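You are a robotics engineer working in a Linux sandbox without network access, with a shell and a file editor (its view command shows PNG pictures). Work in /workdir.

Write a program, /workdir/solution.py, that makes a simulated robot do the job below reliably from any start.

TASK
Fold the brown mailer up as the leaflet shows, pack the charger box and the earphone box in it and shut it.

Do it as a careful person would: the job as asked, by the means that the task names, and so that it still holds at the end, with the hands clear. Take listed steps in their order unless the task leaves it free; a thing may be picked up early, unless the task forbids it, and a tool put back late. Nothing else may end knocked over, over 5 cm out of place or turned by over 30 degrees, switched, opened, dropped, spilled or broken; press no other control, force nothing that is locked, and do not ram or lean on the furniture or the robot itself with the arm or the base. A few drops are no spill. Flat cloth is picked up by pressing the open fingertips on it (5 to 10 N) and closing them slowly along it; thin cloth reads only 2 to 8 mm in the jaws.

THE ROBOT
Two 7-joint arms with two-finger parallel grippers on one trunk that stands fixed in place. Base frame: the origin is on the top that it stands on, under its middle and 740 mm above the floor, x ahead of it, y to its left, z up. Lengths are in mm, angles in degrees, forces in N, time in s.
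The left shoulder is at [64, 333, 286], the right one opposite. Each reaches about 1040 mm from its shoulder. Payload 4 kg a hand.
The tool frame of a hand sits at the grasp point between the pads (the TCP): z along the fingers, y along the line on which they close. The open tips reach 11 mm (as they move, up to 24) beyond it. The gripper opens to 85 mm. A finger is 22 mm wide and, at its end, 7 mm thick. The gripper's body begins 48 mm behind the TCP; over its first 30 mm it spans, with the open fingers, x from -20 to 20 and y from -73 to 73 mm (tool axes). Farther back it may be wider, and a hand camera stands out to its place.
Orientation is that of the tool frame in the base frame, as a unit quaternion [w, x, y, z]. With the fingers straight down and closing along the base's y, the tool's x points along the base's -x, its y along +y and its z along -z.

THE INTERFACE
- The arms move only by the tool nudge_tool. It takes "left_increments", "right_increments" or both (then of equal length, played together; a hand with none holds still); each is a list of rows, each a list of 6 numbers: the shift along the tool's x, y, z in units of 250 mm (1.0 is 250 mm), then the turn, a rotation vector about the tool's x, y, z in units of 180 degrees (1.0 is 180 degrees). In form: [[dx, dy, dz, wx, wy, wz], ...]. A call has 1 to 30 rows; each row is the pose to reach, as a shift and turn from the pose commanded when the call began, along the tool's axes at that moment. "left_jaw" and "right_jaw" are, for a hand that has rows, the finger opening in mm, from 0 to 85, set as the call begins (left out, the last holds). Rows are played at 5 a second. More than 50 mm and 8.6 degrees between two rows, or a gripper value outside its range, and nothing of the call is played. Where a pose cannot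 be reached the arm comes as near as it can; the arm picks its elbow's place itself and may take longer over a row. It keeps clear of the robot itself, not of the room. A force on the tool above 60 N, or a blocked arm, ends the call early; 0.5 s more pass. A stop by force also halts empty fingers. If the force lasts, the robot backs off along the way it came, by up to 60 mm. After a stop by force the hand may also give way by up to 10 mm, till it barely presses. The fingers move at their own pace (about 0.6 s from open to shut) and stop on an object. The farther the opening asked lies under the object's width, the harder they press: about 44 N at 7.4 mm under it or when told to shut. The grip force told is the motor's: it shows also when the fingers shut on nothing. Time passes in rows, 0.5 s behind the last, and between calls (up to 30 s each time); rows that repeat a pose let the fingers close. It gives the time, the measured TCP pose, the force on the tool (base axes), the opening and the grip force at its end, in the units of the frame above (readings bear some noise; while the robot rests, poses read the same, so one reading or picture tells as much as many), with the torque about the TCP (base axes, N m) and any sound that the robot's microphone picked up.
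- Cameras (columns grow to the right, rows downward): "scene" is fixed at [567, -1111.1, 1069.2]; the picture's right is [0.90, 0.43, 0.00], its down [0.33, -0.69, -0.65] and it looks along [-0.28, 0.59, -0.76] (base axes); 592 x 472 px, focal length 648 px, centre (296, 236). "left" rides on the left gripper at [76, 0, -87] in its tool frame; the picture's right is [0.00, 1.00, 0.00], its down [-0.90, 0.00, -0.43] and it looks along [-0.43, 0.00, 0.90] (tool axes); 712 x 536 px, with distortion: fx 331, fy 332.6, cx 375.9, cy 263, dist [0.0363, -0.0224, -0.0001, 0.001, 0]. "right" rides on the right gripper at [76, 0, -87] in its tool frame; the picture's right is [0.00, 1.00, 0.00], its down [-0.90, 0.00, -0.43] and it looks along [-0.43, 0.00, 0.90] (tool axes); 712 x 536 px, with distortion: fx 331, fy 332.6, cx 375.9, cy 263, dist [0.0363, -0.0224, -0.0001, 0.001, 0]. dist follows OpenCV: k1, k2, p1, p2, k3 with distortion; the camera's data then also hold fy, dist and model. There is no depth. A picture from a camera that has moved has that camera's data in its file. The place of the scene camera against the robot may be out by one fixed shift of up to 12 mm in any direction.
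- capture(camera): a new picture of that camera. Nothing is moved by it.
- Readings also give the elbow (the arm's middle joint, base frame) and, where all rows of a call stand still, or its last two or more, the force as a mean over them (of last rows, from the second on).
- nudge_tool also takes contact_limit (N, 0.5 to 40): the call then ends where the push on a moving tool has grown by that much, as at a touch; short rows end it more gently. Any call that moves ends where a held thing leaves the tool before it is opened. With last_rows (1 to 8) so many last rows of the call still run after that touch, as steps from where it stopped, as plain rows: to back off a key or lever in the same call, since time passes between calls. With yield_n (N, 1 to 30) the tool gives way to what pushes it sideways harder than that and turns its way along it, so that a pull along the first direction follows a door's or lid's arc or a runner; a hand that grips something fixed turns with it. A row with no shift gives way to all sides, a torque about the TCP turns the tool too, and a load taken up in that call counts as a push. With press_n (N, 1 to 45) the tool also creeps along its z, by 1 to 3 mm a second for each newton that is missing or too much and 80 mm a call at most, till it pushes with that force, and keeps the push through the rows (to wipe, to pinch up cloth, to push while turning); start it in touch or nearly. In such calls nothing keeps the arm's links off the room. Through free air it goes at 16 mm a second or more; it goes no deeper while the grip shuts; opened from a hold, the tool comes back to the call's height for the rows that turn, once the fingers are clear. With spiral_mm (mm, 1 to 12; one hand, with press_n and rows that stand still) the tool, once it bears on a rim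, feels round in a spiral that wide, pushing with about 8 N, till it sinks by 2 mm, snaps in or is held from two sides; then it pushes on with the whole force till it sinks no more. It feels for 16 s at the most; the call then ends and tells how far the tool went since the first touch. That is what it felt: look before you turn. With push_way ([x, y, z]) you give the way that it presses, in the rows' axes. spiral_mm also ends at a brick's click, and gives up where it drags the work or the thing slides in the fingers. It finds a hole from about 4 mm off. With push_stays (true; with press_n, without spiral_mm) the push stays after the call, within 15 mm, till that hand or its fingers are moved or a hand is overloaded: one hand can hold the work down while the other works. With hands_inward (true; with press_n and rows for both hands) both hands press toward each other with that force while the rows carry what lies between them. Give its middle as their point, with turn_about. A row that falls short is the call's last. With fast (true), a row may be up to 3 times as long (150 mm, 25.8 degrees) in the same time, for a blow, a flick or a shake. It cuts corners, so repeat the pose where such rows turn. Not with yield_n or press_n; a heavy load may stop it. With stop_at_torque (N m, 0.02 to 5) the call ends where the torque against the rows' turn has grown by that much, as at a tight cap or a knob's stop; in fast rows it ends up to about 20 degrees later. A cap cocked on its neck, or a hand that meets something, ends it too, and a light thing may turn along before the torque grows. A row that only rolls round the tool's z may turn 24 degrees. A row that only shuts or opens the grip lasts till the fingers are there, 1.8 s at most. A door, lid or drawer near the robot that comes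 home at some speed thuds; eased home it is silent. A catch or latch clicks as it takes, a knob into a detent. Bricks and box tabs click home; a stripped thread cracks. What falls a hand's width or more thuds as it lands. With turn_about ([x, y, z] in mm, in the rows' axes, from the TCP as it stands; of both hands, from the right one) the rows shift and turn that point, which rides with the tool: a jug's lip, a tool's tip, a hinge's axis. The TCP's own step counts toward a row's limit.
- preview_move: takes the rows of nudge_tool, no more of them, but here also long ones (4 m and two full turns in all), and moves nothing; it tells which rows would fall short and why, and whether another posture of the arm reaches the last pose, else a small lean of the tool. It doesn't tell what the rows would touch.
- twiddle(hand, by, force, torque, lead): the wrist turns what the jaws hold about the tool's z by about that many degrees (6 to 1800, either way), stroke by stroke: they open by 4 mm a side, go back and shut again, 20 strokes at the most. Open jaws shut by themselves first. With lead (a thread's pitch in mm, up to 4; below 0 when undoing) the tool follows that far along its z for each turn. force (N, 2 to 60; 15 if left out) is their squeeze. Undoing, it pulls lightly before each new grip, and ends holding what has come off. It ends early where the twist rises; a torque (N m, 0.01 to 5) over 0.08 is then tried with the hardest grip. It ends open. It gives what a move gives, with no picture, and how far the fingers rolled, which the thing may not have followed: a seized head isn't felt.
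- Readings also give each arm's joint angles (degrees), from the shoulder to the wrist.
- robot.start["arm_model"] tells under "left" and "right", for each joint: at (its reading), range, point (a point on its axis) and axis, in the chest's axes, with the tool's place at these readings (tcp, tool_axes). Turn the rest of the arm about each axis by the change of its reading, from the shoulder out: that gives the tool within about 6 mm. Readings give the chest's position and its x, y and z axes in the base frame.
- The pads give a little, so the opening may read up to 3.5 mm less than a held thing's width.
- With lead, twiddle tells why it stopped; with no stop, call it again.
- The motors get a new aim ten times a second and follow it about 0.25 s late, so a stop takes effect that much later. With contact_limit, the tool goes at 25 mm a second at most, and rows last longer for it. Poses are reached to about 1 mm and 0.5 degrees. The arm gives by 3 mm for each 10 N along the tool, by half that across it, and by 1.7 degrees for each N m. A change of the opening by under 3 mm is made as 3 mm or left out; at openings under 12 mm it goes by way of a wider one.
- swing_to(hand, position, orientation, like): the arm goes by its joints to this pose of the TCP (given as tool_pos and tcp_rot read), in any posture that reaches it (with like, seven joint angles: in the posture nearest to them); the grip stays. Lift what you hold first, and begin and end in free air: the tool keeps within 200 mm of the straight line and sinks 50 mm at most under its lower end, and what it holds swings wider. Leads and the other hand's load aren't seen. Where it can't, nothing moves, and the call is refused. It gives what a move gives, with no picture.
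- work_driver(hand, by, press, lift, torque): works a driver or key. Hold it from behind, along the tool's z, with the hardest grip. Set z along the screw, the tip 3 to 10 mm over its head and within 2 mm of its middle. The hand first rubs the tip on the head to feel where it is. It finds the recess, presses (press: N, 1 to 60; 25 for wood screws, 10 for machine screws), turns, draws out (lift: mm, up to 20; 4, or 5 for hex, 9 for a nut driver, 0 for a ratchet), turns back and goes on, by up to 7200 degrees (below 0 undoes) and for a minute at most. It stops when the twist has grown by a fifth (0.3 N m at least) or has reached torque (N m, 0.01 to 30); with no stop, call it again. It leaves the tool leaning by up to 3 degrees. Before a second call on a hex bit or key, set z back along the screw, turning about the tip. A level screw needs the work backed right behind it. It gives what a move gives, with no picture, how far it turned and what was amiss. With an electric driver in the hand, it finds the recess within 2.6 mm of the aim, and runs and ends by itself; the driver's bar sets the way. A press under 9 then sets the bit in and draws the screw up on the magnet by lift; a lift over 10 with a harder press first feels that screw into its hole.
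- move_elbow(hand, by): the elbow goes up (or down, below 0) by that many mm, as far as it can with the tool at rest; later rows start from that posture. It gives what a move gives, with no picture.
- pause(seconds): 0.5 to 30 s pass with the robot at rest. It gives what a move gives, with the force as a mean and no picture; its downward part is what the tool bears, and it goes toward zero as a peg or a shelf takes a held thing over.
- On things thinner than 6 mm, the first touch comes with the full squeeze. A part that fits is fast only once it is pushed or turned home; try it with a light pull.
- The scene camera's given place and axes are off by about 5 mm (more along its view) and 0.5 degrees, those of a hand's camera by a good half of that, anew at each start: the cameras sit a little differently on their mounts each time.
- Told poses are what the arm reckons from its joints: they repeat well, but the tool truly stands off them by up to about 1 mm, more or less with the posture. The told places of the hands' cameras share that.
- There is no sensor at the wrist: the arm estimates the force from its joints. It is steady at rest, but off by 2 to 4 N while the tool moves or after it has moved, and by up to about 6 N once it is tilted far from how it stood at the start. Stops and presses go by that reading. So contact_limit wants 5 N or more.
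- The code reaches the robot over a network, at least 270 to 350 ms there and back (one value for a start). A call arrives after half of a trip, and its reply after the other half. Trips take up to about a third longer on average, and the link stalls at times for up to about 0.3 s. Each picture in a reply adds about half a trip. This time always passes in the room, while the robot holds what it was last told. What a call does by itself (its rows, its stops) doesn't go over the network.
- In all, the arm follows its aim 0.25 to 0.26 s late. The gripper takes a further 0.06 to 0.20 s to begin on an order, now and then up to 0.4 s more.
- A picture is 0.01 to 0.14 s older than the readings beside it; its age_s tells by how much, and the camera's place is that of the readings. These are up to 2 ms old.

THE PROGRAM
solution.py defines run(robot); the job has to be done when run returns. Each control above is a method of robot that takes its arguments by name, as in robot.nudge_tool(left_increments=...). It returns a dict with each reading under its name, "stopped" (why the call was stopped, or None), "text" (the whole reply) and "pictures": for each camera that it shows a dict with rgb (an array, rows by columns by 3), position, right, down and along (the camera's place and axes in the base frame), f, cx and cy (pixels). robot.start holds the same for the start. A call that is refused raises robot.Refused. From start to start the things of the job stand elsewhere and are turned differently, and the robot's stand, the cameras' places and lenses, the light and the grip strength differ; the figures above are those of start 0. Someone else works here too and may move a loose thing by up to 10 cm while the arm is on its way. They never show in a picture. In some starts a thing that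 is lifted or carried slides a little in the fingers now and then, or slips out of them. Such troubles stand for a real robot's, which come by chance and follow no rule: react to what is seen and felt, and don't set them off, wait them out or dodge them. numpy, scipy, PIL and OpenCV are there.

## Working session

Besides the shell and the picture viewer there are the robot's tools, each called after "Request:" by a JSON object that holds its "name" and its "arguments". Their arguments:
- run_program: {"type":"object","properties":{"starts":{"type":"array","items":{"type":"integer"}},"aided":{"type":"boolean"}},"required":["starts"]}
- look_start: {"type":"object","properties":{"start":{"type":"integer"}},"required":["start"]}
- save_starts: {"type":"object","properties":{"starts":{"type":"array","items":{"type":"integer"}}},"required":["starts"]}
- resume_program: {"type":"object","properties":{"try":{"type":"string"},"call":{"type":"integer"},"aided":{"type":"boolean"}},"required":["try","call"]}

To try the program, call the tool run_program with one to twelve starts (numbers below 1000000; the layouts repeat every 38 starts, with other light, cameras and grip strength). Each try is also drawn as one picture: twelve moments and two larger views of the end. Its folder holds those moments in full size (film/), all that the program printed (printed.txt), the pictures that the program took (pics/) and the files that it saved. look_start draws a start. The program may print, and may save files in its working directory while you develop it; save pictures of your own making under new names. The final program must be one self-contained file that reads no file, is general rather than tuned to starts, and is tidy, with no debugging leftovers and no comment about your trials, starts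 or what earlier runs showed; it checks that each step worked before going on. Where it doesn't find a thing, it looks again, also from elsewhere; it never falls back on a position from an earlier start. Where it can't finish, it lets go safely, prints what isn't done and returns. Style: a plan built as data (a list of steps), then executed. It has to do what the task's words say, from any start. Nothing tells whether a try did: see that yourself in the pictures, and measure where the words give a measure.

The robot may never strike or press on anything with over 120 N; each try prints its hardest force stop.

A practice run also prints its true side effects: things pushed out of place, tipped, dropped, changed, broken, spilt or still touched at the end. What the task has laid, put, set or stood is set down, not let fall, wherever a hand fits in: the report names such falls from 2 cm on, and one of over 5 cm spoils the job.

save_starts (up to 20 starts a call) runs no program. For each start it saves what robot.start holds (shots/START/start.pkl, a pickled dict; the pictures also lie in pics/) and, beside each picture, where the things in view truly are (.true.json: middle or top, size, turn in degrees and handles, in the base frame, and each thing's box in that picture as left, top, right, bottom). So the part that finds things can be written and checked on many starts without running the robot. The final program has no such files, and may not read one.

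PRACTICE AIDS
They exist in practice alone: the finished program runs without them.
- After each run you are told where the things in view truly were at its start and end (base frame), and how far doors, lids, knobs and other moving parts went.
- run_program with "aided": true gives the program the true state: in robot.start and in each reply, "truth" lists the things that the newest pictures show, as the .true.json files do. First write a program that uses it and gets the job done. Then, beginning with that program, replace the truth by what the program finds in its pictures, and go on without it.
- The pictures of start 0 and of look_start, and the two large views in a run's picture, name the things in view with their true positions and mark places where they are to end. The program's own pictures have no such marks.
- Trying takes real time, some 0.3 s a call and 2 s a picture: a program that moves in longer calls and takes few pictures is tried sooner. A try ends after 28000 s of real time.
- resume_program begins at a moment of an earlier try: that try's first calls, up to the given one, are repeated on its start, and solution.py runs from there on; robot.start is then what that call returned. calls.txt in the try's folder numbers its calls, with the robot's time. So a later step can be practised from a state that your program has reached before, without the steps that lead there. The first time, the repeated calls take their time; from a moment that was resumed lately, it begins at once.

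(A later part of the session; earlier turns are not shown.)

```bash
cd /workdir; cat src/p3_steps.py
```

```text
# ---------------------------------------------------------------- the steps of the job
# All poses here are in the mailer's frame.  One hand works, the other holds the card down.

@dataclass
class Stroke:
    keys: np.ndarray
    step: float = 12.0      # mm a row
    dwell: float = 0.0      # seconds to stay at its end
    bears: float = 0.0      # the force with which it bears on an edge of the card
    toward: float = 0.0     # the heading of that force
    exact: bool = False     # whether to make up at its end for what the arms give way
    tilt: float = 0.0       # by how much the holding hand raises the mailer's right end
    presses: float = 0.0    # the force with which it presses down at its end
    unless: tuple = None    # a panel and an angle: once that is reached, it is left out

    def __post_init__(self):
        self.keys = np.reshape(self.keys, (-1, 7))


@dataclass
class Fold:
    """A step that folds panels: the ways to work it, and where the card may be held."""
    name: str
    ways: list              # each a list of strokes that begins and ends in free air
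    holds: np.ndarray
    sets: dict              # the angles at which it leaves its panels
    goal: dict              # for the panels to check: the least angle, and a good one
    passes: list = ()       # angles on the way, of which the holding hand keeps clear
    spare: list = ()        # panels of which the working hand keeps clear
    line: tuple = None      # the heading of its hardest push, and how far aside it may be held
    slides: float = 0.0     # how far it may draw the mailer forward
    mishaps: list = ()      # angles that it may leave if it goes wrong
    anew: object = None     # makes the step again for the folds that a failed attempt has left

    def prepare(self, before):
        """Work out which ways go with which holds, given the folds made before."""
        self.before, self.after = before, {**before, **self.sets}
        paths = [dense(np.concatenate([s.keys for s in way]), 14, 8) for way in self.ways]
        self.samples = samples_of(paths)
        holding = hand_balls(self.holds)
        coming = hand_balls(np.array([drawn_back(self.holds, by) for by in range(0, 81, 16)]))
        clear = np.min(
            [holding_gap(coming, self.holds, before, PANELS).min(0)]
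            + [holding_gap(holding, self.holds, {**before, **angles}, PANELS)
               for angles in (self.sets, *self.passes)], 0)
        self.fits = np.array([mutual_gap(hand_balls(path)[:, None], holding).min(0)
                              for path in paths]) - ARMS_APART
        if self.spare:
            states = before, {**before, "back wall": before["back wall"] - 10}
            gaps = [[min(hand_gap(hand_balls(path), folds, self.spare).min() for folds in states)]
                    for path in paths]
            self.fits = np.minimum(self.fits, 4 * np.array(gaps) - 6)
        aside = np.zeros(self.fits.shape)
        if self.line:
            offsets = turned(self.holds - np.array([way[1].keys[0] for way in self.ways])[:, None],
                             -self.line[0])[..., 1]
            aside = np.where(pinches(self.holds), 20, 36 * np.abs(offsets) / self.line[1])
        self.fits = np.minimum(self.fits, np.minimum(5 * clear + 5, 4 * (44 - aside)))
        ways, holds = self.fits.max(1) > 0, self.fits.max(0) > 0
        self.ways = [way for way, good in zip(self.ways, ways) if good]
        self.samples, self.holds = self.samples[ways], self.holds[holds]
        tilts = sorted({stroke.tilt for stroke in self.ways[0]}, key=abs)
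        self.stances = np.stack([*(tilted(self.holds, tilt) for tilt in tilts),
                                 drawn_back(self.holds, 45)], 1)
        self.gain = max(1.0, AMPLE / self.fits.max())   # the best that there is counts as ample
        self.fits = self.gain * self.fits[ways][:, holds]
        self.awkward = 0.05 * (2 * norm(self.samples[..., LEAN_X:JAW]).min(-1)[:, None]
                               + norm(self.holds[:, LEAN_X:JAW]) + aside[ways][:, holds])

    def rooms(self, scene, places):
        return best_ways(scene, self, places)[:, 0]


ARMS_APART = 14.0
HOLD_FORCE, HOLD_OPENING = 34.0, 44.0
GRIP_HEIGHT, GRIP_OPENING = 26.0, 34.0
FRONT_BEND, FRONT_DWELL = 148.0, 12.0   # a wall bent over this far springs back to upright
BACK_BEND, BACK_DWELL = 151.5, 22.0     # the back wall needs more, for the lid weighs it back


def samples_of(paths):
    """For each path, a few poses that stand for all of it."""
    marks = [hand_balls(path)[:, [0, -1]].reshape(len(path), -1) for path in paths]
    chosen = [[int(path[:, Z].argmin())] for path in paths]
    for _ in range(17):
        gaps = [norm(mark[:, None] - mark[some]).min(1) for mark, some in zip(marks, chosen)]
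        if np.mean([gap.max() for gap in gaps]) < 58:
            break
        chosen = [some + [int(gap.argmax())] for gap, some in zip(gaps, chosen)]
    return np.array([path[sorted(some)] for path, some in zip(paths, chosen)])


def pinches(holds):
    return holds[..., JAW] == GRIP_OPENING


def backs(holds):
    return holds[..., JAW] == 0


def holding_gap(balls, holds, folds, names):
    """The gap from a holding hand to the raised panels, but for the one that it holds."""
    raised = [name for name, outline in outlines(folds).items()
              if name in names and outline[:, 2].max() > 8]
    return np.min([hand_gap(balls, folds, [name])
                   + 99 * (pinches(holds) & (name == "front wall"))
                   + 8 * (backs(holds) & (name == "back wall")) for name in raised]
                  + [np.full(balls.shape[:-2], 99.0)], 0)


def drawn_back(poses, by):
    """The same poses, drawn back along the tool."""
    poses = poses.copy()
    poses[..., :3] += by * hand_axes(poses)[..., 2, :]
    return poses


def holds_at(spots, leans=None, opening=HOLD_OPENING):
    """Poses that set both parted fingertips on the card, with the hand leaning all ways."""
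    leans = leans or [(lean, toward) for lean in (0, 16, 30)
                      for toward in range(0, 360 if lean else 180, 30)]
    return np.array([pose(u, v, 8 * sin(lean) - 1, toward + yaw, lean, toward, opening)
                     for u, v in spots for lean, toward in leans for yaw in (0, 180)])


def grips_on(name, spots, leans):
    """Poses that pinch the upright front wall or flap, leaning along it."""
    v = PANELS[name].hinge[1]
    return np.array([pose(u, v, GRIP_HEIGHT, yaw, lean, 0, GRIP_OPENING) for u in spots
                     for lean in leans for yaw in (0, 180)])


def holds_in_tray(s):
    """Pinches on the front wall, toward one end of the tray."""
    return grips_on("front wall", (0, s * 25, s * 52), s * np.array([-24, -12, 0, 12, 24, 36]))


def tilted(hold, angle):
    """A pinch on the front wall, moved so that it tips the mailer up on one end."""
    rise = (hold[..., X] + 120 * np.sign(angle)) * sin(angle)
    return shifted(hold, x=-hold[..., Z] * sin(angle), z=rise) - angle * np.eye(7)[LEAN_X]


def pressing(hand, hold, depth):
    """The pose to ask for so that the arm, giving way by that depth, bears straight down."""
    outward = hold[:2] - SHOULDER[hand][:2]
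    return shifted(hold, *(-0.3 * depth * outward / norm(outward)), -depth)


@dataclass
class Blade:
    """The shut fingers set across a crease; they touch the card with their inner edge."""
    origin: tuple           # a point of the crease
    outward: float
    camera_out: bool
    along: float            # lean along the crease

    def at(self, out, z, lean=0.0):
        """The pose with that edge so far out from the crease, the hand leaning outward."""
        tilt = turned(stack(lean, self.along), self.outward)
        key = stack(0, 0, 0, self.outward + (0 if self.camera_out else 180),
                    tilt[..., 0], tilt[..., 1], 0)
        across = hand_axes(key)[..., 0, :] * (1 if self.camera_out else -1)
        edge = to_base(np.array([*self.origin, self.outward]), stack(out, 0, z))
        tip = edge + 11 * across + UP * 7 * abs(sin(self.along))
        return key * np.ones(tip.shape[:-1] + (1,)) + np.pad(tip, [(0, 0)] * (tip.ndim - 1) + [(0, 4)])

    def on(self, angle, radius, lean=0.0):
        """The pose with that edge on the underside of a panel folded to that angle."""
        return self.at(*underside(angle, radius), lean)


def underside(angle, radius):
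    return (radius * cos(angle) + CARD / 2 * sin(angle),
            radius * sin(angle) + CARD / 2 * (1 - cos(angle)))


def blades(origins, outward, alongs=(-20, 0, 20)):
    return [Blade(origin, outward, camera_out, along) for origin in origins
            for camera_out in (True, False) for along in alongs]


def pick_up(name, blade, length, force):
    """Strokes that lift a flat panel by friction, let it sink back and get the fingers under."""
    turn = np.r_[0, 0, 0, 0, 1, 2, 4, np.arange(7, 39, 3.5)]
    clear = length + 10
    return [Stroke([blade.at(clear, 45), blade.at(clear, 10)], 30),
            Stroke([blade.at(clear, -1), blade.at(length, -1)], 4),
            Stroke(shifted(blade.on(turn, length), z=-1), bears=force, toward=blade.outward + 180,
                   unless=(name, 10)),
            Stroke([blade.at(clear, 16), blade.at(clear, 2), blade.at(length - 3, 2)], 10)]


def crease(name, blade, length, force, most, dwell, lean):
    """Fold a flat panel over to that angle and let it spring back."""
    rising, over = np.arange(20, 91, 10), np.linspace(90, most, 10)
    out, z = underside(rising, length)
    back = np.linspace(most, 80, 6)
    leaning = lambda angle: lean * np.clip((angle - 80) / 50, 0, 1)
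    return pick_up(name, blade, length, force) + [
        Stroke(np.r_[blade.at(out - 2, z - 14), blade.on(over, length - 13, leaning(over))],
               12, dwell, exact=True),
        Stroke(np.r_[blade.on(back, length - 13, leaning(back)),
                     [blade.at(length, length - 13), blade.at(length, length + 30)]], 18)]


def crease_step(name, length, force, spots, most, dwell, rest, goal, held):
    panel = PANELS[name]
    origins = [(u, panel.hinge[Y]) for u in spots]
    ways = [crease(name, blade, length, force, most, dwell, lean)
            for blade in blades(origins, panel.outward) for lean in (0, 18)[:1 + (most > 120)]]
    return Fold(name, ways, holds_at(held), {name: rest}, {name: goal},
                [{name: 120}, {name: most}], line=(panel.outward, 32))


def flap_step():
    return crease_step("flap", 56, 13, (-35, 0, 35), 108, 0, 55, (30, 40),
                       [(u, 145) for u in (-30, 0, 30)])


def front_step():
    step = crease_step("front wall", 62.5, 14, (-60, -32, 32, 60), FRONT_BEND, FRONT_DWELL, 90,
                       (65, 80), [(u, 25) for u in (-60, -30, 0, 30, 60)])
    step.sets.update({f"{side} front ear": -15 for side in SIDES})
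    return step


def holds_on_sides():
    """Holds on the flat side panels, beyond the sweep of the wings."""
    return np.concatenate([
        holds_at([(s * 168, 0), (s * 188, 0)], [(0, 0)] + [
            (lean, 90 - 90 * s + turn) for lean in (14, 28) for turn in (-45, 0, 45)], 62)
        for s in SIDES.values()])


def raise_step(folds=FLAT):
    """Draw the lid up by its flap, so that the back wall stays raised."""
    ways, raised = [], folds["back wall"]
    for s, along, yaw in itertools.product(SIDES.values(), (-24, -12, 0, 12), (0, 180)):
        def grip(angle, jaw=0.0):
            lean = -0.25 * np.asarray(angle, float)
            return stack(s * 50, 56.5 + 171.5 * cos(angle) + GRIP_HEIGHT * sin(lean),
                         171.5 * sin(angle) + GRIP_HEIGHT * cos(lean), yaw, s * along, lean, jaw)
        start, end = grip(raised, GRIP_OPENING), grip(50, GRIP_OPENING)
        edge = shifted(drawn_back(start, 16), y=28)
        ways.append([Stroke([drawn_back(edge, 42), edge, start], 15), Stroke(grip(raised)),
                     Stroke(grip(np.linspace(raised + 8, 98, 11)), 14, 4),
                     Stroke(grip([82, 66, 50]), 20), Stroke(end), Stroke(drawn_back(end, 60), 20)])
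    return Fold("lid", ways, holds_on_sides(), {"back wall": 48, "flap": 45}, {"back wall": (30, 36)},
                [{"back wall": 98}], line=(90, 135), anew=raise_step)


def back_step():
    """Get behind the back wall and push it over, lid and all."""
    turn = np.linspace(75, BACK_BEND, 10)
    push, radial = stack(0, -sin(turn), cos(turn)), stack(0, cos(turn), sin(turn))
    ways = []
    for s, along, yaw in itertools.product(SIDES.values(), (-24, -12, 0, 12), (0, 180)):
        arc = stack(0, 0, 0, yaw, s * along, np.interp(turn, (85, BACK_BEND), (34, 10)), 0)
        arc = touching(arc, [s * 72, 56.5, CARD / 2] + 52 * radial, push)
        behind = shifted(arc[0], y=62, z=-26)
        ways.append([Stroke([shifted(behind, y=45, z=45), behind], 25),
                     Stroke(arc, 12, BACK_DWELL, exact=True),
                     Stroke([*arc[::-1], shifted(arc[0], y=30, z=45)], 16)])
    sets = {"back wall": 90, **{f"{side} back ear": -15 for side in SIDES}}
    return Fold("back wall", ways, holds_on_sides(), sets, {"back wall": (70, 80)},
                [{"back wall": angle} for angle in (70, 110, 130, BACK_BEND)], line=(90, 120))


FINGERS = np.array([(x, y, h) for x in (-11, 11) for y, h in
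                    ((7, 0), (-7, 0), (13, 6), (-13, 6), (13, 30), (-13, 30))], float)


def touching(poses, spots, ways):
    """These poses, moved so that the shut fingers push the card that way at those spots."""
    width = (FINGERS @ hand_axes(poses) * ways[..., None, :]).sum(-1).max(-1) + CARD / 2
    poses[..., :3] = spots - ways * width[..., None]
    return poses


def swing_step(name, radius, height, dwell, goal, spare):
    """Push an ear or a wing round its upright crease."""
    hinge = PANELS[name].hinge
    s, e = np.sign(hinge[X]), -1 if "front" in name else 1
    turn = np.r_[0, 0, np.arange(30, 150, 20), 162]
    radius = np.interp(turn, (0, 90), (radius + 7, radius))
    push = stack(-s * sin(turn), -e * cos(turn), 0)
    spot = stack(hinge[X] + s * radius * cos(turn), e * (56.5 - radius * sin(turn)), height)
    spot[0] -= 34 * push[0]
    out, along = 90 - 90 * s, -90 * e
    swing = lambda share: np.interp(turn, (20, 150), (out, out + share * wrap(along - out)))
    leans = [(0, 0), (18, out), (18, 90), (18, -90), (20, swing(1)), (28, swing(1))]
    arcs = [pose(0 * turn, 0, 0, yaw, lean, toward)
            for yaw in range(0, 360, 45) for lean, toward in leans]
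    arcs += [pose(0, 0, 0, swing(roll) + yaw, np.interp(turn, (30, 110), leans), swing(share))
             for leans in ((30, 24), (38, 26), (45, 32)) for share in (0.75, 1)
             for roll in (0.5, 1) for yaw in (-25, 0, 25)]
    ways = []
    for arc in arcs:
        arc = touching(arc, spot, push)
        away = shifted(arc[4], s * 8)
        ways.append([Stroke([drawn_back(arc[0], 65), arc[0]], 30), Stroke(arc, 12, dwell),
                     Stroke([*arc[:4:-1], away, drawn_back(away, 65)], 20)])
    return Fold(name, ways, holds_in_tray(-s), {name: 90}, {name: goal}, spare=spare)


def ear_step(side, end):
    return swing_step(f"{side} {end} ear", 36, {"front": 27, "back": 16}[end], 2, (55, 70),
                      ["lid", "flap", f"{side} wing"])


def wing_step(side):
    return swing_step(f"{side} wing", 42, 116, 8, (70, 82), ["lid", "flap"])


@dataclass
class Roller:
    """The hand as it works on one side, leaning forward to keep clear of the lid."""
    s: int
    yaw: float
    forward: float

    def shut(self, *path):
        """Poses of the shut fingers: u, z and the lean outward."""
        u, z, out = np.array(path, float).T
        v = np.interp(z, (30, 70), (-6, -26))
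        return stack(self.s * u, v, z + 11 * sin(self.forward) - 2, self.yaw, self.s * out,
                     -self.forward, 0)

    def astride(self, *path):
        """Poses of the parted fingers: the outer tip's u and z, the lean, the opening."""
        u, z, out, jaw = np.array(path, float).T
        keys = self.shut(*zip(u - jaw / 2 * cos(out), z + jaw / 2 * sin(out), out))
        return drawn_back(with_jaw(keys, jaw), -shortfall(jaw)[:, None])

    def upright(self):
        """Strokes that set the lid upright by its wing, first from before, then from behind.

        If it leans forward, the wing bars the side; if backward, the back ear stands too high.
        """
        def by_wing(*path):
            u, v = np.array(path, float).T
            return pose(self.s * u, v, 128, self.yaw, 28, 90 - 90 * self.s)
        return [Stroke(by_wing((205, 20), (135, 20), (120, 34), (120, 49)), 22),
                Stroke(by_wing((135, 34), (190, 40), (205, 110), (150, 140), (120, 126)), 28),
                Stroke(by_wing((120, 71)), 14, 3),
                Stroke(by_wing((120, 88), (205, 90), (205, 20)), 26)]

    def crease(self, lean):
        """Get under the side while the other hand tips it up, and bend it over the ears."""
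        return self.upright() + [
            Stroke(self.shut((275, 70, lean), (262, 7, lean)), 25),
            Stroke(self.shut((229, 7, lean), (227, 18, lean)), 10, tilt=6.5 * self.s),
            Stroke(self.shut((208, 38, lean), (158, 90, lean), (125, 101, 18), (94, 102, 14),
                             (69, 92, 6), (54, 72, 0), (50, 54, 0), (49, 31, 0), (54, 19, 0)), 12, 3),
            Stroke(self.shut((48, 34, 0), (48, 70, 0), (70, 100, 8), (120, 112, 18),
                             (165, 115, 30)), 22)]

    def lock(self):
        """Squeeze the creased side, draw its inner wall down and press the tabs home."""
        top = self.shut((94, 80, 0), (94, 69, 0))
        sliding = with_jaw(self.shut((95.5, 17, 0), (95.5, 0, 0)), 5)
        return self.upright() + [
            Stroke(self.astride((189, 98, 35, 53))),
            Stroke(self.astride((151, 43, 35, 53), (128, 48, 30, 53), (112, 48, 22, 53),
                                (102, 46, 12, 53), (101, 25, 0, 53), (101, 15, 0, 53),
                                (101, 15, 0, 38), (101, 15, 0, 24)), 11),
            Stroke(sliding[0]), Stroke(sliding[1], 3),
            Stroke(self.astride((110, 12, 0, 30), (110, 82, 0, 30)), 16),
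            Stroke(top, 6, presses=34), Stroke(drawn_back(top[-1], 50), 20)]


def side_steps(side):
    """Fold in a side's ears, crease the side and lock it."""
    s, spare = SIDES[side], ["front wall", "lid", "flap"]
    rollers = [Roller(s, yaw, forward) for yaw, forward in ((-90, 14), (-90, 22), (90, 30))]
    outer, top, inner = (f"{side} {part}" for part in ("outer wall", "wall top", "inner wall"))
    return [
        ear_step(side, "back"), ear_step(side, "front"),
        Fold(f"{side} outer wall", [roller.crease(lean) for roller in rollers for lean in (18, 26)],
             holds_in_tray(-s), {outer: 43, top: 50, inner: 27}, {outer: (22, 30)}, spare=spare),
        Fold(f"{side} inner wall", [roller.lock() for roller in rollers],
             holds_in_tray(-s), {outer: 90, top: 93, inner: 86}, {outer: (78, 78)}, spare=spare,
             mishaps=[{outer: 48, top: 45, inner: 60}])]


def shortfall(opening):
    """By how much parted fingertips fall short of shut ones."""
    return 13 * (opening / 85) ** 2.2


def backstops():
    """Poses that set the shut fingers behind the back wall."""
    leans = [(lean, toward) for lean in (26, 38) for toward in range(30, 151, 30)]
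    keys = np.array([pose(u, 0, 0, yaw, *lean) for u in (-50, 0, 50) for lean in leans
                     for yaw in range(0, 360, 45)])
    return touching(keys, stack(keys[:, X], 57, 42), np.array([[0.0, -1.0, 0.0]]))


def on_lid(lid, radius):
    """The v and z of the lid's outer face at that distance from its crease."""
    return stack(56.5 - radius * sin(lid) + CARD / 2 * cos(lid),
                 64.4 + radius * cos(lid) + CARD / 2 * sin(lid))


def shut_step(folds=FLAT):
    """Set the fingers astride the lid and its flap, tuck that in and press the lid home."""
    opening, lid, flap = 60.0, min(folds["lid"], 48), max(folds["flap"], 45)
    lids = np.r_[lid, np.linspace(lid, 54, 7), 59, 66]
    total = lids + np.r_[flap, np.interp(range(7), (0, 1, 3, 6), (flap, 68, 94, 121)), 121, 117]
    outer = stack(cos(total), sin(total))
    front = (on_lid(lids, 109.5) - CARD / 2 * stack(cos(lids), sin(lids))
             + 41 * turned(outer, 90) + CARD / 2 * outer)
    front[0] += 30 * outer[0]
    under = ((on_lid(lids, 0) - front) * stack(cos(lids), sin(lids))).sum(-1)
    lean = np.maximum(lids - np.degrees(np.arccos(np.clip(under / opening, -1, 1))), -8)
    rear = np.r_[front + opening * stack(cos(lean), sin(lean)),
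                 on_lid(np.array([69, 75, 83, 91.5]), np.array([70, 80, 80, 80]))]
    lean = np.r_[lean, 6, 4, 2, 0]
    middle = rear - opening / 2 * stack(cos(lean), sin(lean))
    ways = []
    for u, along, yaw in itertools.product((-40, 0, 40), (-14, 0, 14), (0, 180)):
        keys = stack(u, middle[:, 0], middle[:, 1] + 11 * abs(sin(along)), yaw, along, -lean, opening)
        keys = drawn_back(keys, -shortfall(opening))
        ways.append([Stroke([drawn_back(keys[0], 30), keys[0]], 25), Stroke(keys[1:-6], 10),
                     Stroke(keys[-6:], 7, 15, exact=True),
                     Stroke([shifted(keys[-1], y=-20, z=z) for z in (75, 130)], 12)])
    return Fold("shut", ways, backstops(), {"lid": 90, "flap": 90},
                {"lid": (80, 84), "flap": (76, 76)}, line=(90, 30), slides=35,
                mishaps=[{"lid": 20, "flap": 70}, {"lid": 85, "flap": 60}], anew=shut_step)


BOX_OPENING = 74.0
BOX_GRIPS = np.array([stack(along, 0, 5 + 0.3 * abs(side), yaw, lean, side, BOX_OPENING)
                      for along in (0, -14, 14, -27, 27) for lean in (0, -12, 12, -24, 24, -36, 36)
                      for side in (0, -10, 10) for yaw in (0, 180)])
LEVEL = np.array([1, 1, 1, 1, 1, 0, 1])     # a box that is gripped aslant comes to sit square
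LOAD_RADIUS = 11.0


def load_of(name, grip):
    """Points all round a held box, along the hand's axes."""
    half = BOXES[name] / 2 - [7, 7, 0]
    points = np.array([(x, y, 1) for x in np.linspace(-1, 1, 5) for y in (-1, 0, 1)]) * half
    return (points - grip[:3]) @ hand_axes(grip).T


class Pack:
    """A step that sets a box down in the tray, lengthwise from front to back."""
    grips = np.array([pose(along, 0, 5.5, 0, lean, 0, BOX_OPENING)
                      for along, lean in ((0, 25), (-3, 29), (5, 20))])
    anew = None

    def __init__(self, name, u, aside=None):
        self.name, self.u, self.aside = name, u, aside

    def strokes(self, grip):
        """Lower the box, let it go and, if another is to follow, push it aside."""
        width = BOXES[self.name][1]
        down = with_jaw(shifted(placed(np.array([self.u, 0.0, -90.0]), grip), z=CARD), 0)
        over, home = shifted(down, y=-3, z=76), shifted(down, y=6)
        free = with_jaw(home, width + 8)
        way = [Stroke([shifted(over, y=-50, z=6), over], 15),
               Stroke([shifted(down, y=-3, z=45), shifted(down, z=8), down, home], 7),
               Stroke(free), Stroke(shifted(free, y=-8, z=32), 12)]
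        if self.aside:
            start, end = (shifted(down, edge - width / 2 - 13 - self.u, 3)
                          for edge in (self.u - 7, self.aside))
            way += [Stroke([shifted(start, z=26), start, end, shifted(end, -8)], 8)]
        last = way[-1].keys[-1]
        return way + [Stroke([shifted(last, y=-12, z=45), shifted(last, y=-60, z=95)], 20)]

    def prepare(self, before):
        self.before = self.after = before
        paths = [dense(np.concatenate([s.keys for s in self.strokes(grip)]), 14, 8)
                 for grip in self.grips]
        self.samples = samples_of(paths)

    def in_tray(self, scene, places):
        """At each place of the mailer, the room that each hand has in the tray with each grip."""
        rooms = np.array([scene.reach(hand, placed(places[:, None, None], self.samples))[1].min(-1)
                          for hand in HANDS]).swapaxes(0, 1)
        lying = lying_room(scene, places, card_points(self.before))
        return np.minimum(rooms, np.minimum(2 * lying + 6, AMPLE)[:, None, None]) - [0, 1, 2]

    def rooms(self, scene, places):
        rooms = in_chunks(lambda some: self.in_tray(scene, some), places, 500)
        if self.name in scene.boxes:
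            taking = np.array([packing_room(scene, hand, self.name).max(0) for hand in HANDS])
            rooms = np.minimum(rooms, taking) if taking.max() > 0 else rooms
        return rooms.max((1, 2))


def make_plan(scene):
    """The steps of the job.  First comes whichever edge is easier to raise: it is the handle."""
    edges = [flap_step(), front_step()]
    for step in edges:
        step.prepare(FLAT)
    flap, front = (plan_shove(scene, step)[0] for step in edges)
    steps = [
        *([front_step(), flap_step()] if front < flap else [flap_step(), front_step()]),
        raise_step(), back_step(), *side_steps("right"), *side_steps("left"),
        wing_step("left"), wing_step("right"),
        Pack("charger box", 24, aside=48), Pack("earphone box", -26),
        shut_step()]
    folds = FLAT
    for step in steps:
        step.prepare(folds)
        folds = step.after
    return steps
```

```bash
cd /workdir; cat src/p4_planner.py
```

```text
# ---------------------------------------------------------------- where and how to work

AMPLE = 30.0                # room beyond this counts for little
ENOUGH = 8.0                # with this much room a step is done where the mailer lies
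MOVE_COST, GRIP_COST = 700.0, 400.0
GRID_AXES = np.arange(80, 681, 40.0), np.arange(-720, 721, 40.0), np.arange(-180, 180, 15.0)
GRID = np.stack(np.meshgrid(*GRID_AXES, indexing="ij"), -1).reshape(-1, 3)
GRID_SHAPE = tuple(len(axis) for axis in GRID_AXES)
FLOOR_CORNERS = PANELS["floor"].outline * [0.8, 0.8, 1]


def in_chunks(function, items, size):
    parts = [function(items[k:k + size]) for k in range(0, max(len(items), 1), size)]
    return np.concatenate(parts)


def lying_room(scene, places, points):
    """The room that card with these edge points has at each place."""
    raised = points[points[:, 2] > 8]

    def room(some):
        gaps = [scene.room_gap(to_base(some[:, None], points)).min(-1) - 12,
                scene.inset(to_base(some[:, None], FLOOR_CORNERS)).min(-1)]
        upright = to_base(some[:, None], raised)
        return np.min(gaps + [rod_gap(upright, a, b).min(-1, initial=999) - r - 8
                              for a, b, r in STAND[:5]], 0)
    return in_chunks(room, places, 2000)


def swept_card(step):
    """Edge points of the card on its way through a step."""
    states = [{name: angle + share * (step.after[name] - angle)
               for name, angle in step.before.items()} for share in (0, 0.2, 0.6, 1)]
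    return thinned(np.concatenate([card_points(folds) for folds in states]), 24)


def best_ways(scene, step, places, held=None):
    """For each place: room, working hand, way and hold.  A hold already taken is favoured."""
    def best(some):
        found = np.zeros((len(some), 4))
        found[:, 0] = -99
        for index, hand in enumerate(HANDS):
            work, work_room, twist = scene.reach(hand, placed(some[:, None, None], step.samples))
            work_room = np.where(np.ptp(twist, axis=-1) < 180, work_room.min(-1), -99)
            rows = np.flatnonzero(work_room.max(-1) > -10)
            holds = placed(some[rows, None, None], step.stances)
            hold, hold_room, _ = scene.reach(OTHER[hand], holds)
            hold_room = np.minimum(hold_room, scene.inset(holds[..., :3]) - 12).min(-1)
            rooms = np.broadcast_arrays(work_room[rows, :, None], hold_room[:, None], step.fits)
            room = np.minimum(np.min(rooms, 0), AMPLE)
            bonus = 0.02 * np.minimum(rooms, 70).sum(0) - step.awkward
            if held is not None and held[0] == OTHER[hand]:
                bonus = bonus + 12 * ((norm(step.holds - held[1]) < 1) & (room > ENOUGH))
            room, bonus = (part.reshape(len(rows), step.fits.size) for part in (room, bonus))
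            top = np.argsort(-room - bonus, -1)[:, :12 if len(places) > 1 else 200]
            ways, takes = np.unravel_index(top, step.fits.shape)
            line = np.arange(len(rows))[:, None]
            apart = mutual_gap(work[rows[:, None], ways], hold[line, takes, :1]).min(-1)
            merit = np.minimum(room[line, top], step.gain * (apart - ARMS_APART)) + bonus[line, top]
            pick = line[:, 0], merit.argmax(-1)
            better = merit[pick] > found[rows, 0]
            found[rows[better]] = stack(merit[pick], index, ways[pick], takes[pick])[better]
        return found

    found = np.zeros((len(places), 4))
    swept = swept_card(step)
    found[:, 0] = np.minimum(lying_room(scene, places, swept[swept[:, 2] > 8]), 99)
    if step.slides:
        slid = to_base(places[:, None], FLOOR_CORNERS - [0, step.slides, 0])
        found[:, 0] = np.minimum(found[:, 0], scene.inset(slid).min(-1))
    rows = np.flatnonzero(found[:, 0] > -10)
    lying = found[rows, 0]
    found[rows] = in_chunks(best, places[rows], 60)
    found[rows, 0] = np.minimum(found[rows, 0], 2 * lying + 6)
    return found


def cost_of(room):
    return np.where(room > 0, 0.6 * np.maximum(AMPLE - room, 0) ** 2, np.inf)


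def within_reach(scene):
    spans = np.array([norm(GRID[:, :2] - SHOULDER[hand][:2]) for hand in HANDS])
    return (spans.max(0) < 900) & (spans.min(0) > 150) & (scene.inset(GRID * [1, 1, 0]) > 45)


def outlook(scene, steps):
    """For each step and each place of the grid, what it costs to do it there and go on."""
    rows = np.flatnonzero(within_reach(scene))
    costs, onward = {}, np.zeros(len(GRID))
    for step in reversed(steps):
        cost = np.full(len(GRID), np.inf)
        cost[rows] = cost_of(step.rooms(scene, GRID[rows]))
        costs[step.name] = cost + onward
        onward = np.minimum(costs[step.name], min(costs[step.name].min() + MOVE_COST, 1e5))
    return costs


def handles(folds):
    """The grips by which the mailer can be drawn over the table: (hand, pose) each."""
    names = ["front wall"] if folds["front wall"] > 40 else ["flap"] if folds["flap"] > 40 else []
    return [(hand, grip) for name in names for hand in HANDS
            for grip in grips_on(name, (0,), (-24, 0, 24))]


def drag_room(scene, hand, grip, places, points):
    _, room, twist = scene.reach(hand, placed(places, grip))
    return np.minimum(room, lying_room(scene, places, points) + 5), twist


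def between(start, end, step=20.0, turn=6.0):
    count = int(max(norm(end[:2] - start[:2]) / step, abs(end[2] - start[2]) / turn)) + 1
    return np.linspace(start, end, count + 1)


def plan_drag(scene, costs):
    """The legs, (hand, grip, places) each, that take the mailer to the best place in reach."""
    grips, points = handles(scene.folds), card_points(scene.folds)
    rows = np.flatnonzero(scene.inset(GRID * [1, 1, 0]) > 45)
    lying = lying_room(scene, GRID[rows], points)
    rows, lying = rows[lying > 0], lying[lying > 0]
    count, places = len(rows), GRID[rows]
    index = np.full(len(GRID), -1)
    index[rows] = np.arange(count)
    index = np.pad(index.reshape(GRID_SHAPE), ((1, 1), (1, 1), (0, 0)), constant_values=-1)
    pairs = np.concatenate([stack(index, np.roll(index, shift, (0, 1, 2))).reshape(-1, 2)
                            for shift in itertools.product((-1, 0, 1), repeat=3) if any(shift)])
    a, b = pairs[pairs.min(1) >= 0].astype(int).T
    length = lambda p, q: np.hypot(norm(p[..., :2] - q[..., :2]), 1.5 * wrap(p[..., 2] - q[..., 2]))
    source, first = count * (len(grips) + 1), length(places, scene.mailer)
    edges = []
    for layer, (hand, grip) in enumerate(grips, 1):
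        _, room, twist = scene.reach(hand, placed(places, grip))
        worry = 0.4 * (1 + (np.maximum(AMPLE - np.minimum(room, lying), 0) / 12) ** 2)
        good = (room[a] > 3) & (room[b] > 3) & (np.abs(twist[a] - twist[b]) < 60)
        nodes, free = layer * count + np.arange(count), np.flatnonzero(room > 3)
        edges += [stack(nodes[a], nodes[b], length(places[a], places[b]) * worry[b])[good],
                  stack(nodes, np.arange(count), 1.0)[free],
                  stack(np.arange(count), nodes, GRIP_COST + 150 * worry)[free]]
        _, here, twist_here = scene.reach(hand, placed(scene.mailer[None], grip))
        if here[0] > 0:
            near = free[(first[free] < 75) & (np.abs(twist[free] - twist_here) < 60)]
            edges.append(stack(source, nodes[near], first[near] + cost_of(here[0]) + 1))
    edges = np.concatenate(edges) if edges else np.zeros((0, 3))
    graph = coo_matrix((edges[:, 2], edges[:, :2].astype(int).T), (source + 1, source + 1))
    distance, previous = dijkstra(graph.tocsr(), indices=source, return_predecessors=True)
    total = distance[:count] + costs[rows]
    if not np.isfinite(total).any():
        raise Halt("there is no place within reach at which to go on")
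    chain = [int(total.argmin())]
    while previous[chain[0]] != source:
        chain.insert(0, previous[chain[0]])
    legs, start = [], scene.mailer
    for layer, nodes in itertools.groupby(chain, lambda node: node // count):
        if layer:
            way = np.array([start] + [places[node % count] for node in nodes])
            way[:, 2] = np.unwrap(way[:, 2], period=360)
            legs.append((*grips[layer - 1], straightened(scene, *grips[layer - 1], way, points)))
            start = way[-1]
    return legs


def straightened(scene, hand, grip, way, points):
    """The way with its corners cut wherever that leaves as much room."""
    rooms = drag_room(scene, hand, grip, way, points)[0]
    kept = [0]
    while kept[-1] < len(way) - 1:
        for end in range(len(way) - 1, kept[-1], -1):
            room, twist = drag_room(scene, hand, grip, between(way[kept[-1]], way[end]), points)
            if (room.min() > min(rooms[kept[-1]:end + 1].min() - 2, 20)
                    and np.abs(np.diff(twist)).max() < 60):
                break
        kept.append(end)
    return np.concatenate([between(way[i], way[j])[1:] for i, j in zip(kept, kept[1:])])


SHOVES = stack(*np.meshgrid(*2 * [np.arange(-150, 151, 30.0)]), 0).reshape(-1, 3)
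SHOVERS = with_jaw(shifted(holds_at([(0, 70)], [(0, 0), (0, 90)] + [(14, way) for way in range(0, 360, 45)]),
                           z=4), 0)


def plan_shove(scene, step):
    """What it costs to get room for a step by sliding the flat blank, and the stroke for it."""
    shares = np.linspace(0, 2, 9)[:, None, None]
    lying = lying_room(scene, (scene.mailer + shares * SHOVES).reshape(-1, 3), card_points(scene.folds))
    clear = np.cumprod(lying.reshape(len(shares), -1) >= min(lying[0], 0) - 1, 0)
    length = norm(SHOVES)
    costs = cost_of(step.rooms(scene, scene.mailer + SHOVES)) + length + 200 * (length > 0)
    best = np.where(clear[4], costs, np.inf).argmin()
    if not clear[4, best] or np.isinf(costs[best]):
        return np.inf, np.zeros(3)
    return costs[best], SHOVES[best] * (2 if clear[8, best] and length[best] < 90 else 1)


def rest_poses(scene, hand, start):
    """Poses high up round the arm's base, as far round as the arm can swing from that start."""
    way = np.arange(-120, 121, 20.0)
    x, y, _ = SHOULDER[hand]
    poses = np.array([pose(x + out * cos(way), y + out * sin(way), z, way + yaw, jaw=start[JAW])
                      for out, z in ((300, 400), (380, 300), (270, 230)) for yaw in (-80, 0, 80)])
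    bars = np.cumsum(scene.reach(hand, poses)[1].max(0) < -30)
    here = np.abs(way - way_from_base(hand, start)).argmin()
    return poses[:, np.abs(bars - bars[here]) <= 1].reshape(-1, 7)


def air_room(scene, hand, poses, other, load=None):
    """The room at poses in free air, and the last joint; other holds the other arm's balls."""
    balls, room, twist = scene.reach(hand, poses)
    gaps = [room, poses[:, Z] - 4, mutual_gap(balls, other) - ARMS_APART]
    low, radii = balls[:, :IN_HAND], RADII[:IN_HAND]
    if load is not None:
        held = poses[:, None, :3] + load @ hand_axes(poses)
        gaps += [(gap - LOAD_RADIUS - 8).min(-1) for gap in (
            held[..., 2], scene.room_gap(held), *(rod_gap(held, a, b) - r for a, b, r in STAND))]
        low, radii = np.concatenate([low, held], 1), np.r_[radii, [LOAD_RADIUS] * len(load)]
    if scene.mailer is not None:
        gaps.append((card_gap(to_local(scene.mailer, low), scene.folds) - radii).min(-1) - 8)
    gaps += [(scene.box_gap(low, name) - radii).min(-1) - 5 for name in scene.boxes]
    return np.min(gaps, 0), twist


POSE_SCALE = np.array([1, 1, 1, 1.5, 4, 4, 0])


def plan_route(scene, hand, start, goal, other, load=None):
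    """A dense path through free air, or None.  It is sought among poses strewn about."""
    ends = with_jaw(np.array([start, unwound(hand, goal)]), max(start[JAW], goal[JAW]))
    end_rooms = air_room(scene, hand, ends, other, load)[0]
    chance = np.random.default_rng(0)

    def spare(poses, margin):
        room, twist = air_room(scene, hand, poses, other, load)
        near = norm((poses[:, None] - ends) * POSE_SCALE) * margin / 200 + end_rooms - 3
        return room - np.minimum(near.min(-1), margin), twist

    def passes(a, b, margin):
        room, twist = spare(np.r_[[a], dense([a, b], 18, 8)], margin)
        return room.min() >= 0 and np.abs(np.diff(twist)).max() < 90

    def search(margin, count):
        share = np.clip(chance.uniform(-0.6, 1.6, (count, 1)), 0, 1)
        sizes = chance.choice([0.25, 0.5, 1, 2], (count, 3))[:, [0, 0, 0, 1, 2, 2, 2]]
        scatter = sizes * [80, 80, 60, 30, 10, 10, 0]
        nodes = ends[0] + share * (ends[1] - ends[0]) + scatter * (
            chance.normal(size=(count, 7)) + np.eye(7)[Z])
        nodes = np.r_[nodes, rest_poses(scene, hand, ends[0])]
        nodes = nodes[(spare(nodes, margin)[0] > 2) & (norm(nodes[:, LEAN_X:JAW]) < 45)]
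        nodes = np.r_[ends, nodes]
        costs = norm((nodes[:, None] - nodes) * POSE_SCALE) ** 1.6
        tried = {}
        for _ in range(500):
            previous = dijkstra(costs, indices=1, return_predecessors=True)[1]
            chain = [0]
            while previous[chain[-1]] >= 0:
                chain.append(previous[chain[-1]])
            if chain[-1] != 1:
                return None
            for edge in zip(chain, chain[1:]):
                if edge not in tried:
                    tried[edge] = passes(*nodes[list(edge)], margin)
                    costs[edge[::-1]] *= tried[edge]
            if all(tried[edge] for edge in zip(chain, chain[1:])):
                return nodes[chain]

    for margin, count in ((30, 250), (14, 500), (4, 1200)):
        keys = ends if passes(*ends, margin) else search(margin, count)
        if keys is not None:
            kept = [0]
            while kept[-1] < len(keys) - 1:
                kept.append(next(k for k in range(len(keys) - 1, 0, -1) if k == kept[-1] + 1
                                 or passes(keys[kept[-1]], keys[k], margin)))
            return with_jaw(dense(keys[kept]), goal[JAW])
    return None


def grip_room(scene, hand, name, grips, places=None):
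    """The room that a hand has to take a box by these grips, where it lies or at those places."""
    places = scene.boxes[name] if places is None else places[:, None]
    poses = placed(places, grips)
    balls, room, _ = scene.reach(hand, poses)
    room = np.minimum(room, scene.reach(hand, shifted(poses, z=70))[1])
    low = balls[..., :IN_HAND, :]
    gaps = [room] + [(scene.box_gap(low, other) - RADII[:IN_HAND]).min(-1) + 4
                     for other in scene.boxes if other != name]
    raised = [panel for panel, outline in outlines(scene.folds).items() if outline[:, 2].max() > 8]
    if raised:
        gaps.append(hand_gap(to_local(scene.mailer, low), scene.folds, raised))
    return np.min(gaps, 0)


def packing_room(scene, hand, name):
    """The room that a hand has for each packing grip, from either end of a box."""
    return grip_room(scene, hand, name, Pack.grips, scene.boxes[name] + [[0, 0, 0], [0, 0, 180]])


def footprint(step, place):
    """Points on the table that the card or the fingers may pass over in a step."""
    tips = step.samples.reshape(-1, 7)[:, :3]
    ring = 35 * stack(cos(np.arange(0, 360, 60)), sin(np.arange(0, 360, 60)), 0)
    points = np.r_[swept_card(step), (tips[tips[:, Z] < 45][:, None] + ring).reshape(-1, 3)]
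    return to_base(place, thinned(points[points[:, 2] < 45] * [1, 1, 0], 24))


def trail(folds, places):
    """Points on the table that the card passes over as it is drawn along."""
    points = card_points(folds)
    swept = to_base(places[:, None], points[points[:, 2] < 45] * [1, 1, 0])
    return thinned(swept.reshape(-1, 3), 16)


def ground_needed(scene, steps, costs):
    """Points on the table that the card is likely to pass over in these steps."""
    scene, ground = replace(scene), []
    for step in steps:
        scene.folds = step.before
        if handles(scene.folds) and step.rooms(replace(scene, boxes={}), scene.mailer[None])[0] < ENOUGH:
            places = GRID[[costs[step.name].argmin()]]
            with suppress(Halt):
                places = np.concatenate([leg[2] for leg in plan_drag(scene, costs[step.name])])
            ground.append(trail(scene.folds, places))
            scene.mailer = places[-1]
        ground.append(footprint(step, scene.mailer))
    return thinned(np.concatenate(ground), 24)


def plan_parking(scene, name, ground, packer=None):
    """Choices of (hand, grip, place) that take a box off that ground, the best first.

    If the hand that is to pack it is given, the place is for that hand, before the mailer.
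    """
    spots = GRID[(GRID[:, 2] % 30 == 0) & (scene.inset(GRID * [1, 1, 0]) > 70)]
    others = [place[None, :2] for other, place in scene.boxes.items() if other != name]
    apart = in_chunks(lambda some: norm(some[:, None, :2] - ground[:, :2]).min(-1), spots, 500) - 56
    for other in others:
        apart = np.minimum(apart, 2 * (norm(spots[:, :2] - other) - 125))
    spots, apart = spots[apart > 10], apart[apart > 10]
    far = 0.05 * norm(spots[:, :2] - scene.boxes[name][:2])
    if packer:
        far = norm(to_local(scene.mailer, spots)[:, :2] - [0, -150])
    awkward = norm(BOX_GRIPS[:, [X, LEAN_X, LEAN_Y]] * [0.3, 0.1, 1.0])
    found = []
    for hand in HANDS:
        ease = np.minimum(grip_room(scene, hand, name, BOX_GRIPS), AMPLE) - awkward
        later = np.max([grip_room(scene, packer or hand, name, Pack.grips[:1], spots + [0, 0, turn])
                        for turn in (0, 180)], (0, 2))
        for index in [k for k in np.argsort(-ease)[:6] if ease[k] + awkward[k] > -4]:
            level = BOX_GRIPS[index] * LEVEL
            room = np.minimum(grip_room(scene, hand, name, level[None], spots)[:, 0], later)
            merit = (3 * ease[index] + 3 * np.minimum(room, AMPLE) + np.minimum(apart, 130) - far
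                     - 9999 * (room < ENOUGH))
            found += [(merit[k], hand, BOX_GRIPS[index], spots[k]) for k in np.argsort(-merit)[:2]]
    return [choice[1:] for choice in sorted(found, key=lambda choice: -choice[0]) if choice[0] > -5000]


LENS, LENS_TILT = np.array([76.0, 0.0, 111.0]), 25.5        # a hand's camera, along the hand's axes
STANCES = np.array([pose(0, 0, 0, yaw, lean, toward) for yaw in range(0, 360, 30)
                    for lean in (0, 15, 30) for toward in range(0, 360 if lean else 1, 45)])


def plan_views(scene, hand, start, other, targets, unlike=()):
    """Poses from which a hand's camera sees these groups of points, the best first."""
    poses = np.tile(with_jaw(STANCES, start[JAW]), (3, 1))
    distance = np.repeat([220, 290, 390], len(STANCES))[:, None]
    poses[:, :3] = targets[0].mean(0) + (
        (distance * [sin(10), 0, cos(10)] - LENS)[:, None] @ hand_axes(poses))[:, 0]
    poses = np.r_[[start], poses]
    room, twist = air_room(scene, hand, poses, other)
    room[0] = AMPLE
    poses[:, YAW] = way_from_base(hand, poses) - twist + wrap(
        poses[:, YAW] - way_from_base(hand, poses) + twist)
    poses, room = poses[room > 12], room[room > 12]
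    axes = hand_axes(poses)
    eyes = (poses[:, :3] + LENS @ axes)[:, None]
    merit = 0.004 * np.minimum(room, AMPLE) - 0.0006 * norm((poses - start) * POSE_SCALE)
    merit[0] += 0.08
    for earlier in unlike:
        merit -= np.maximum(1 - np.abs(wrap(poses[:, YAW] - earlier[YAW])) / 100, 0)
    blocks = np.r_[np.c_[other, RADII], [(*(a + share * (b - a)), r) for a, b, r in STAND
                                         for share in np.linspace(0, 1, 5)]]
    for points in targets:
        rays = points - eyes
        length = norm(rays)
        rays /= length[..., None]
        x, side, up = np.moveaxis(rays @ axes.swapaxes(1, 2), -1, 0)
        ahead, high = turned(stack(-up, x), LENS_TILT).transpose(2, 0, 1)
        seen = (np.abs(high - 0.35 * ahead) < 0.39 * ahead) & (np.abs(side) < 0.95 * ahead)
        centres = blocks[:, :3] - eyes
        along = np.clip(rays @ centres.swapaxes(1, 2), 0, length[..., None])
        seen &= (norm(centres)[:, None] ** 2 - along ** 2 > blocks[:, 3] ** 2).all(-1)
        if scene.mailer is not None:
            seen &= ~behind_card(to_local(scene.mailer, points - 5 * rays),
                                 to_local(scene.mailer, eyes), scene.folds)
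        merit += (seen * np.sqrt(250 / np.maximum(length, 200))).mean(-1)
    return poses[np.argsort(-merit)]
```

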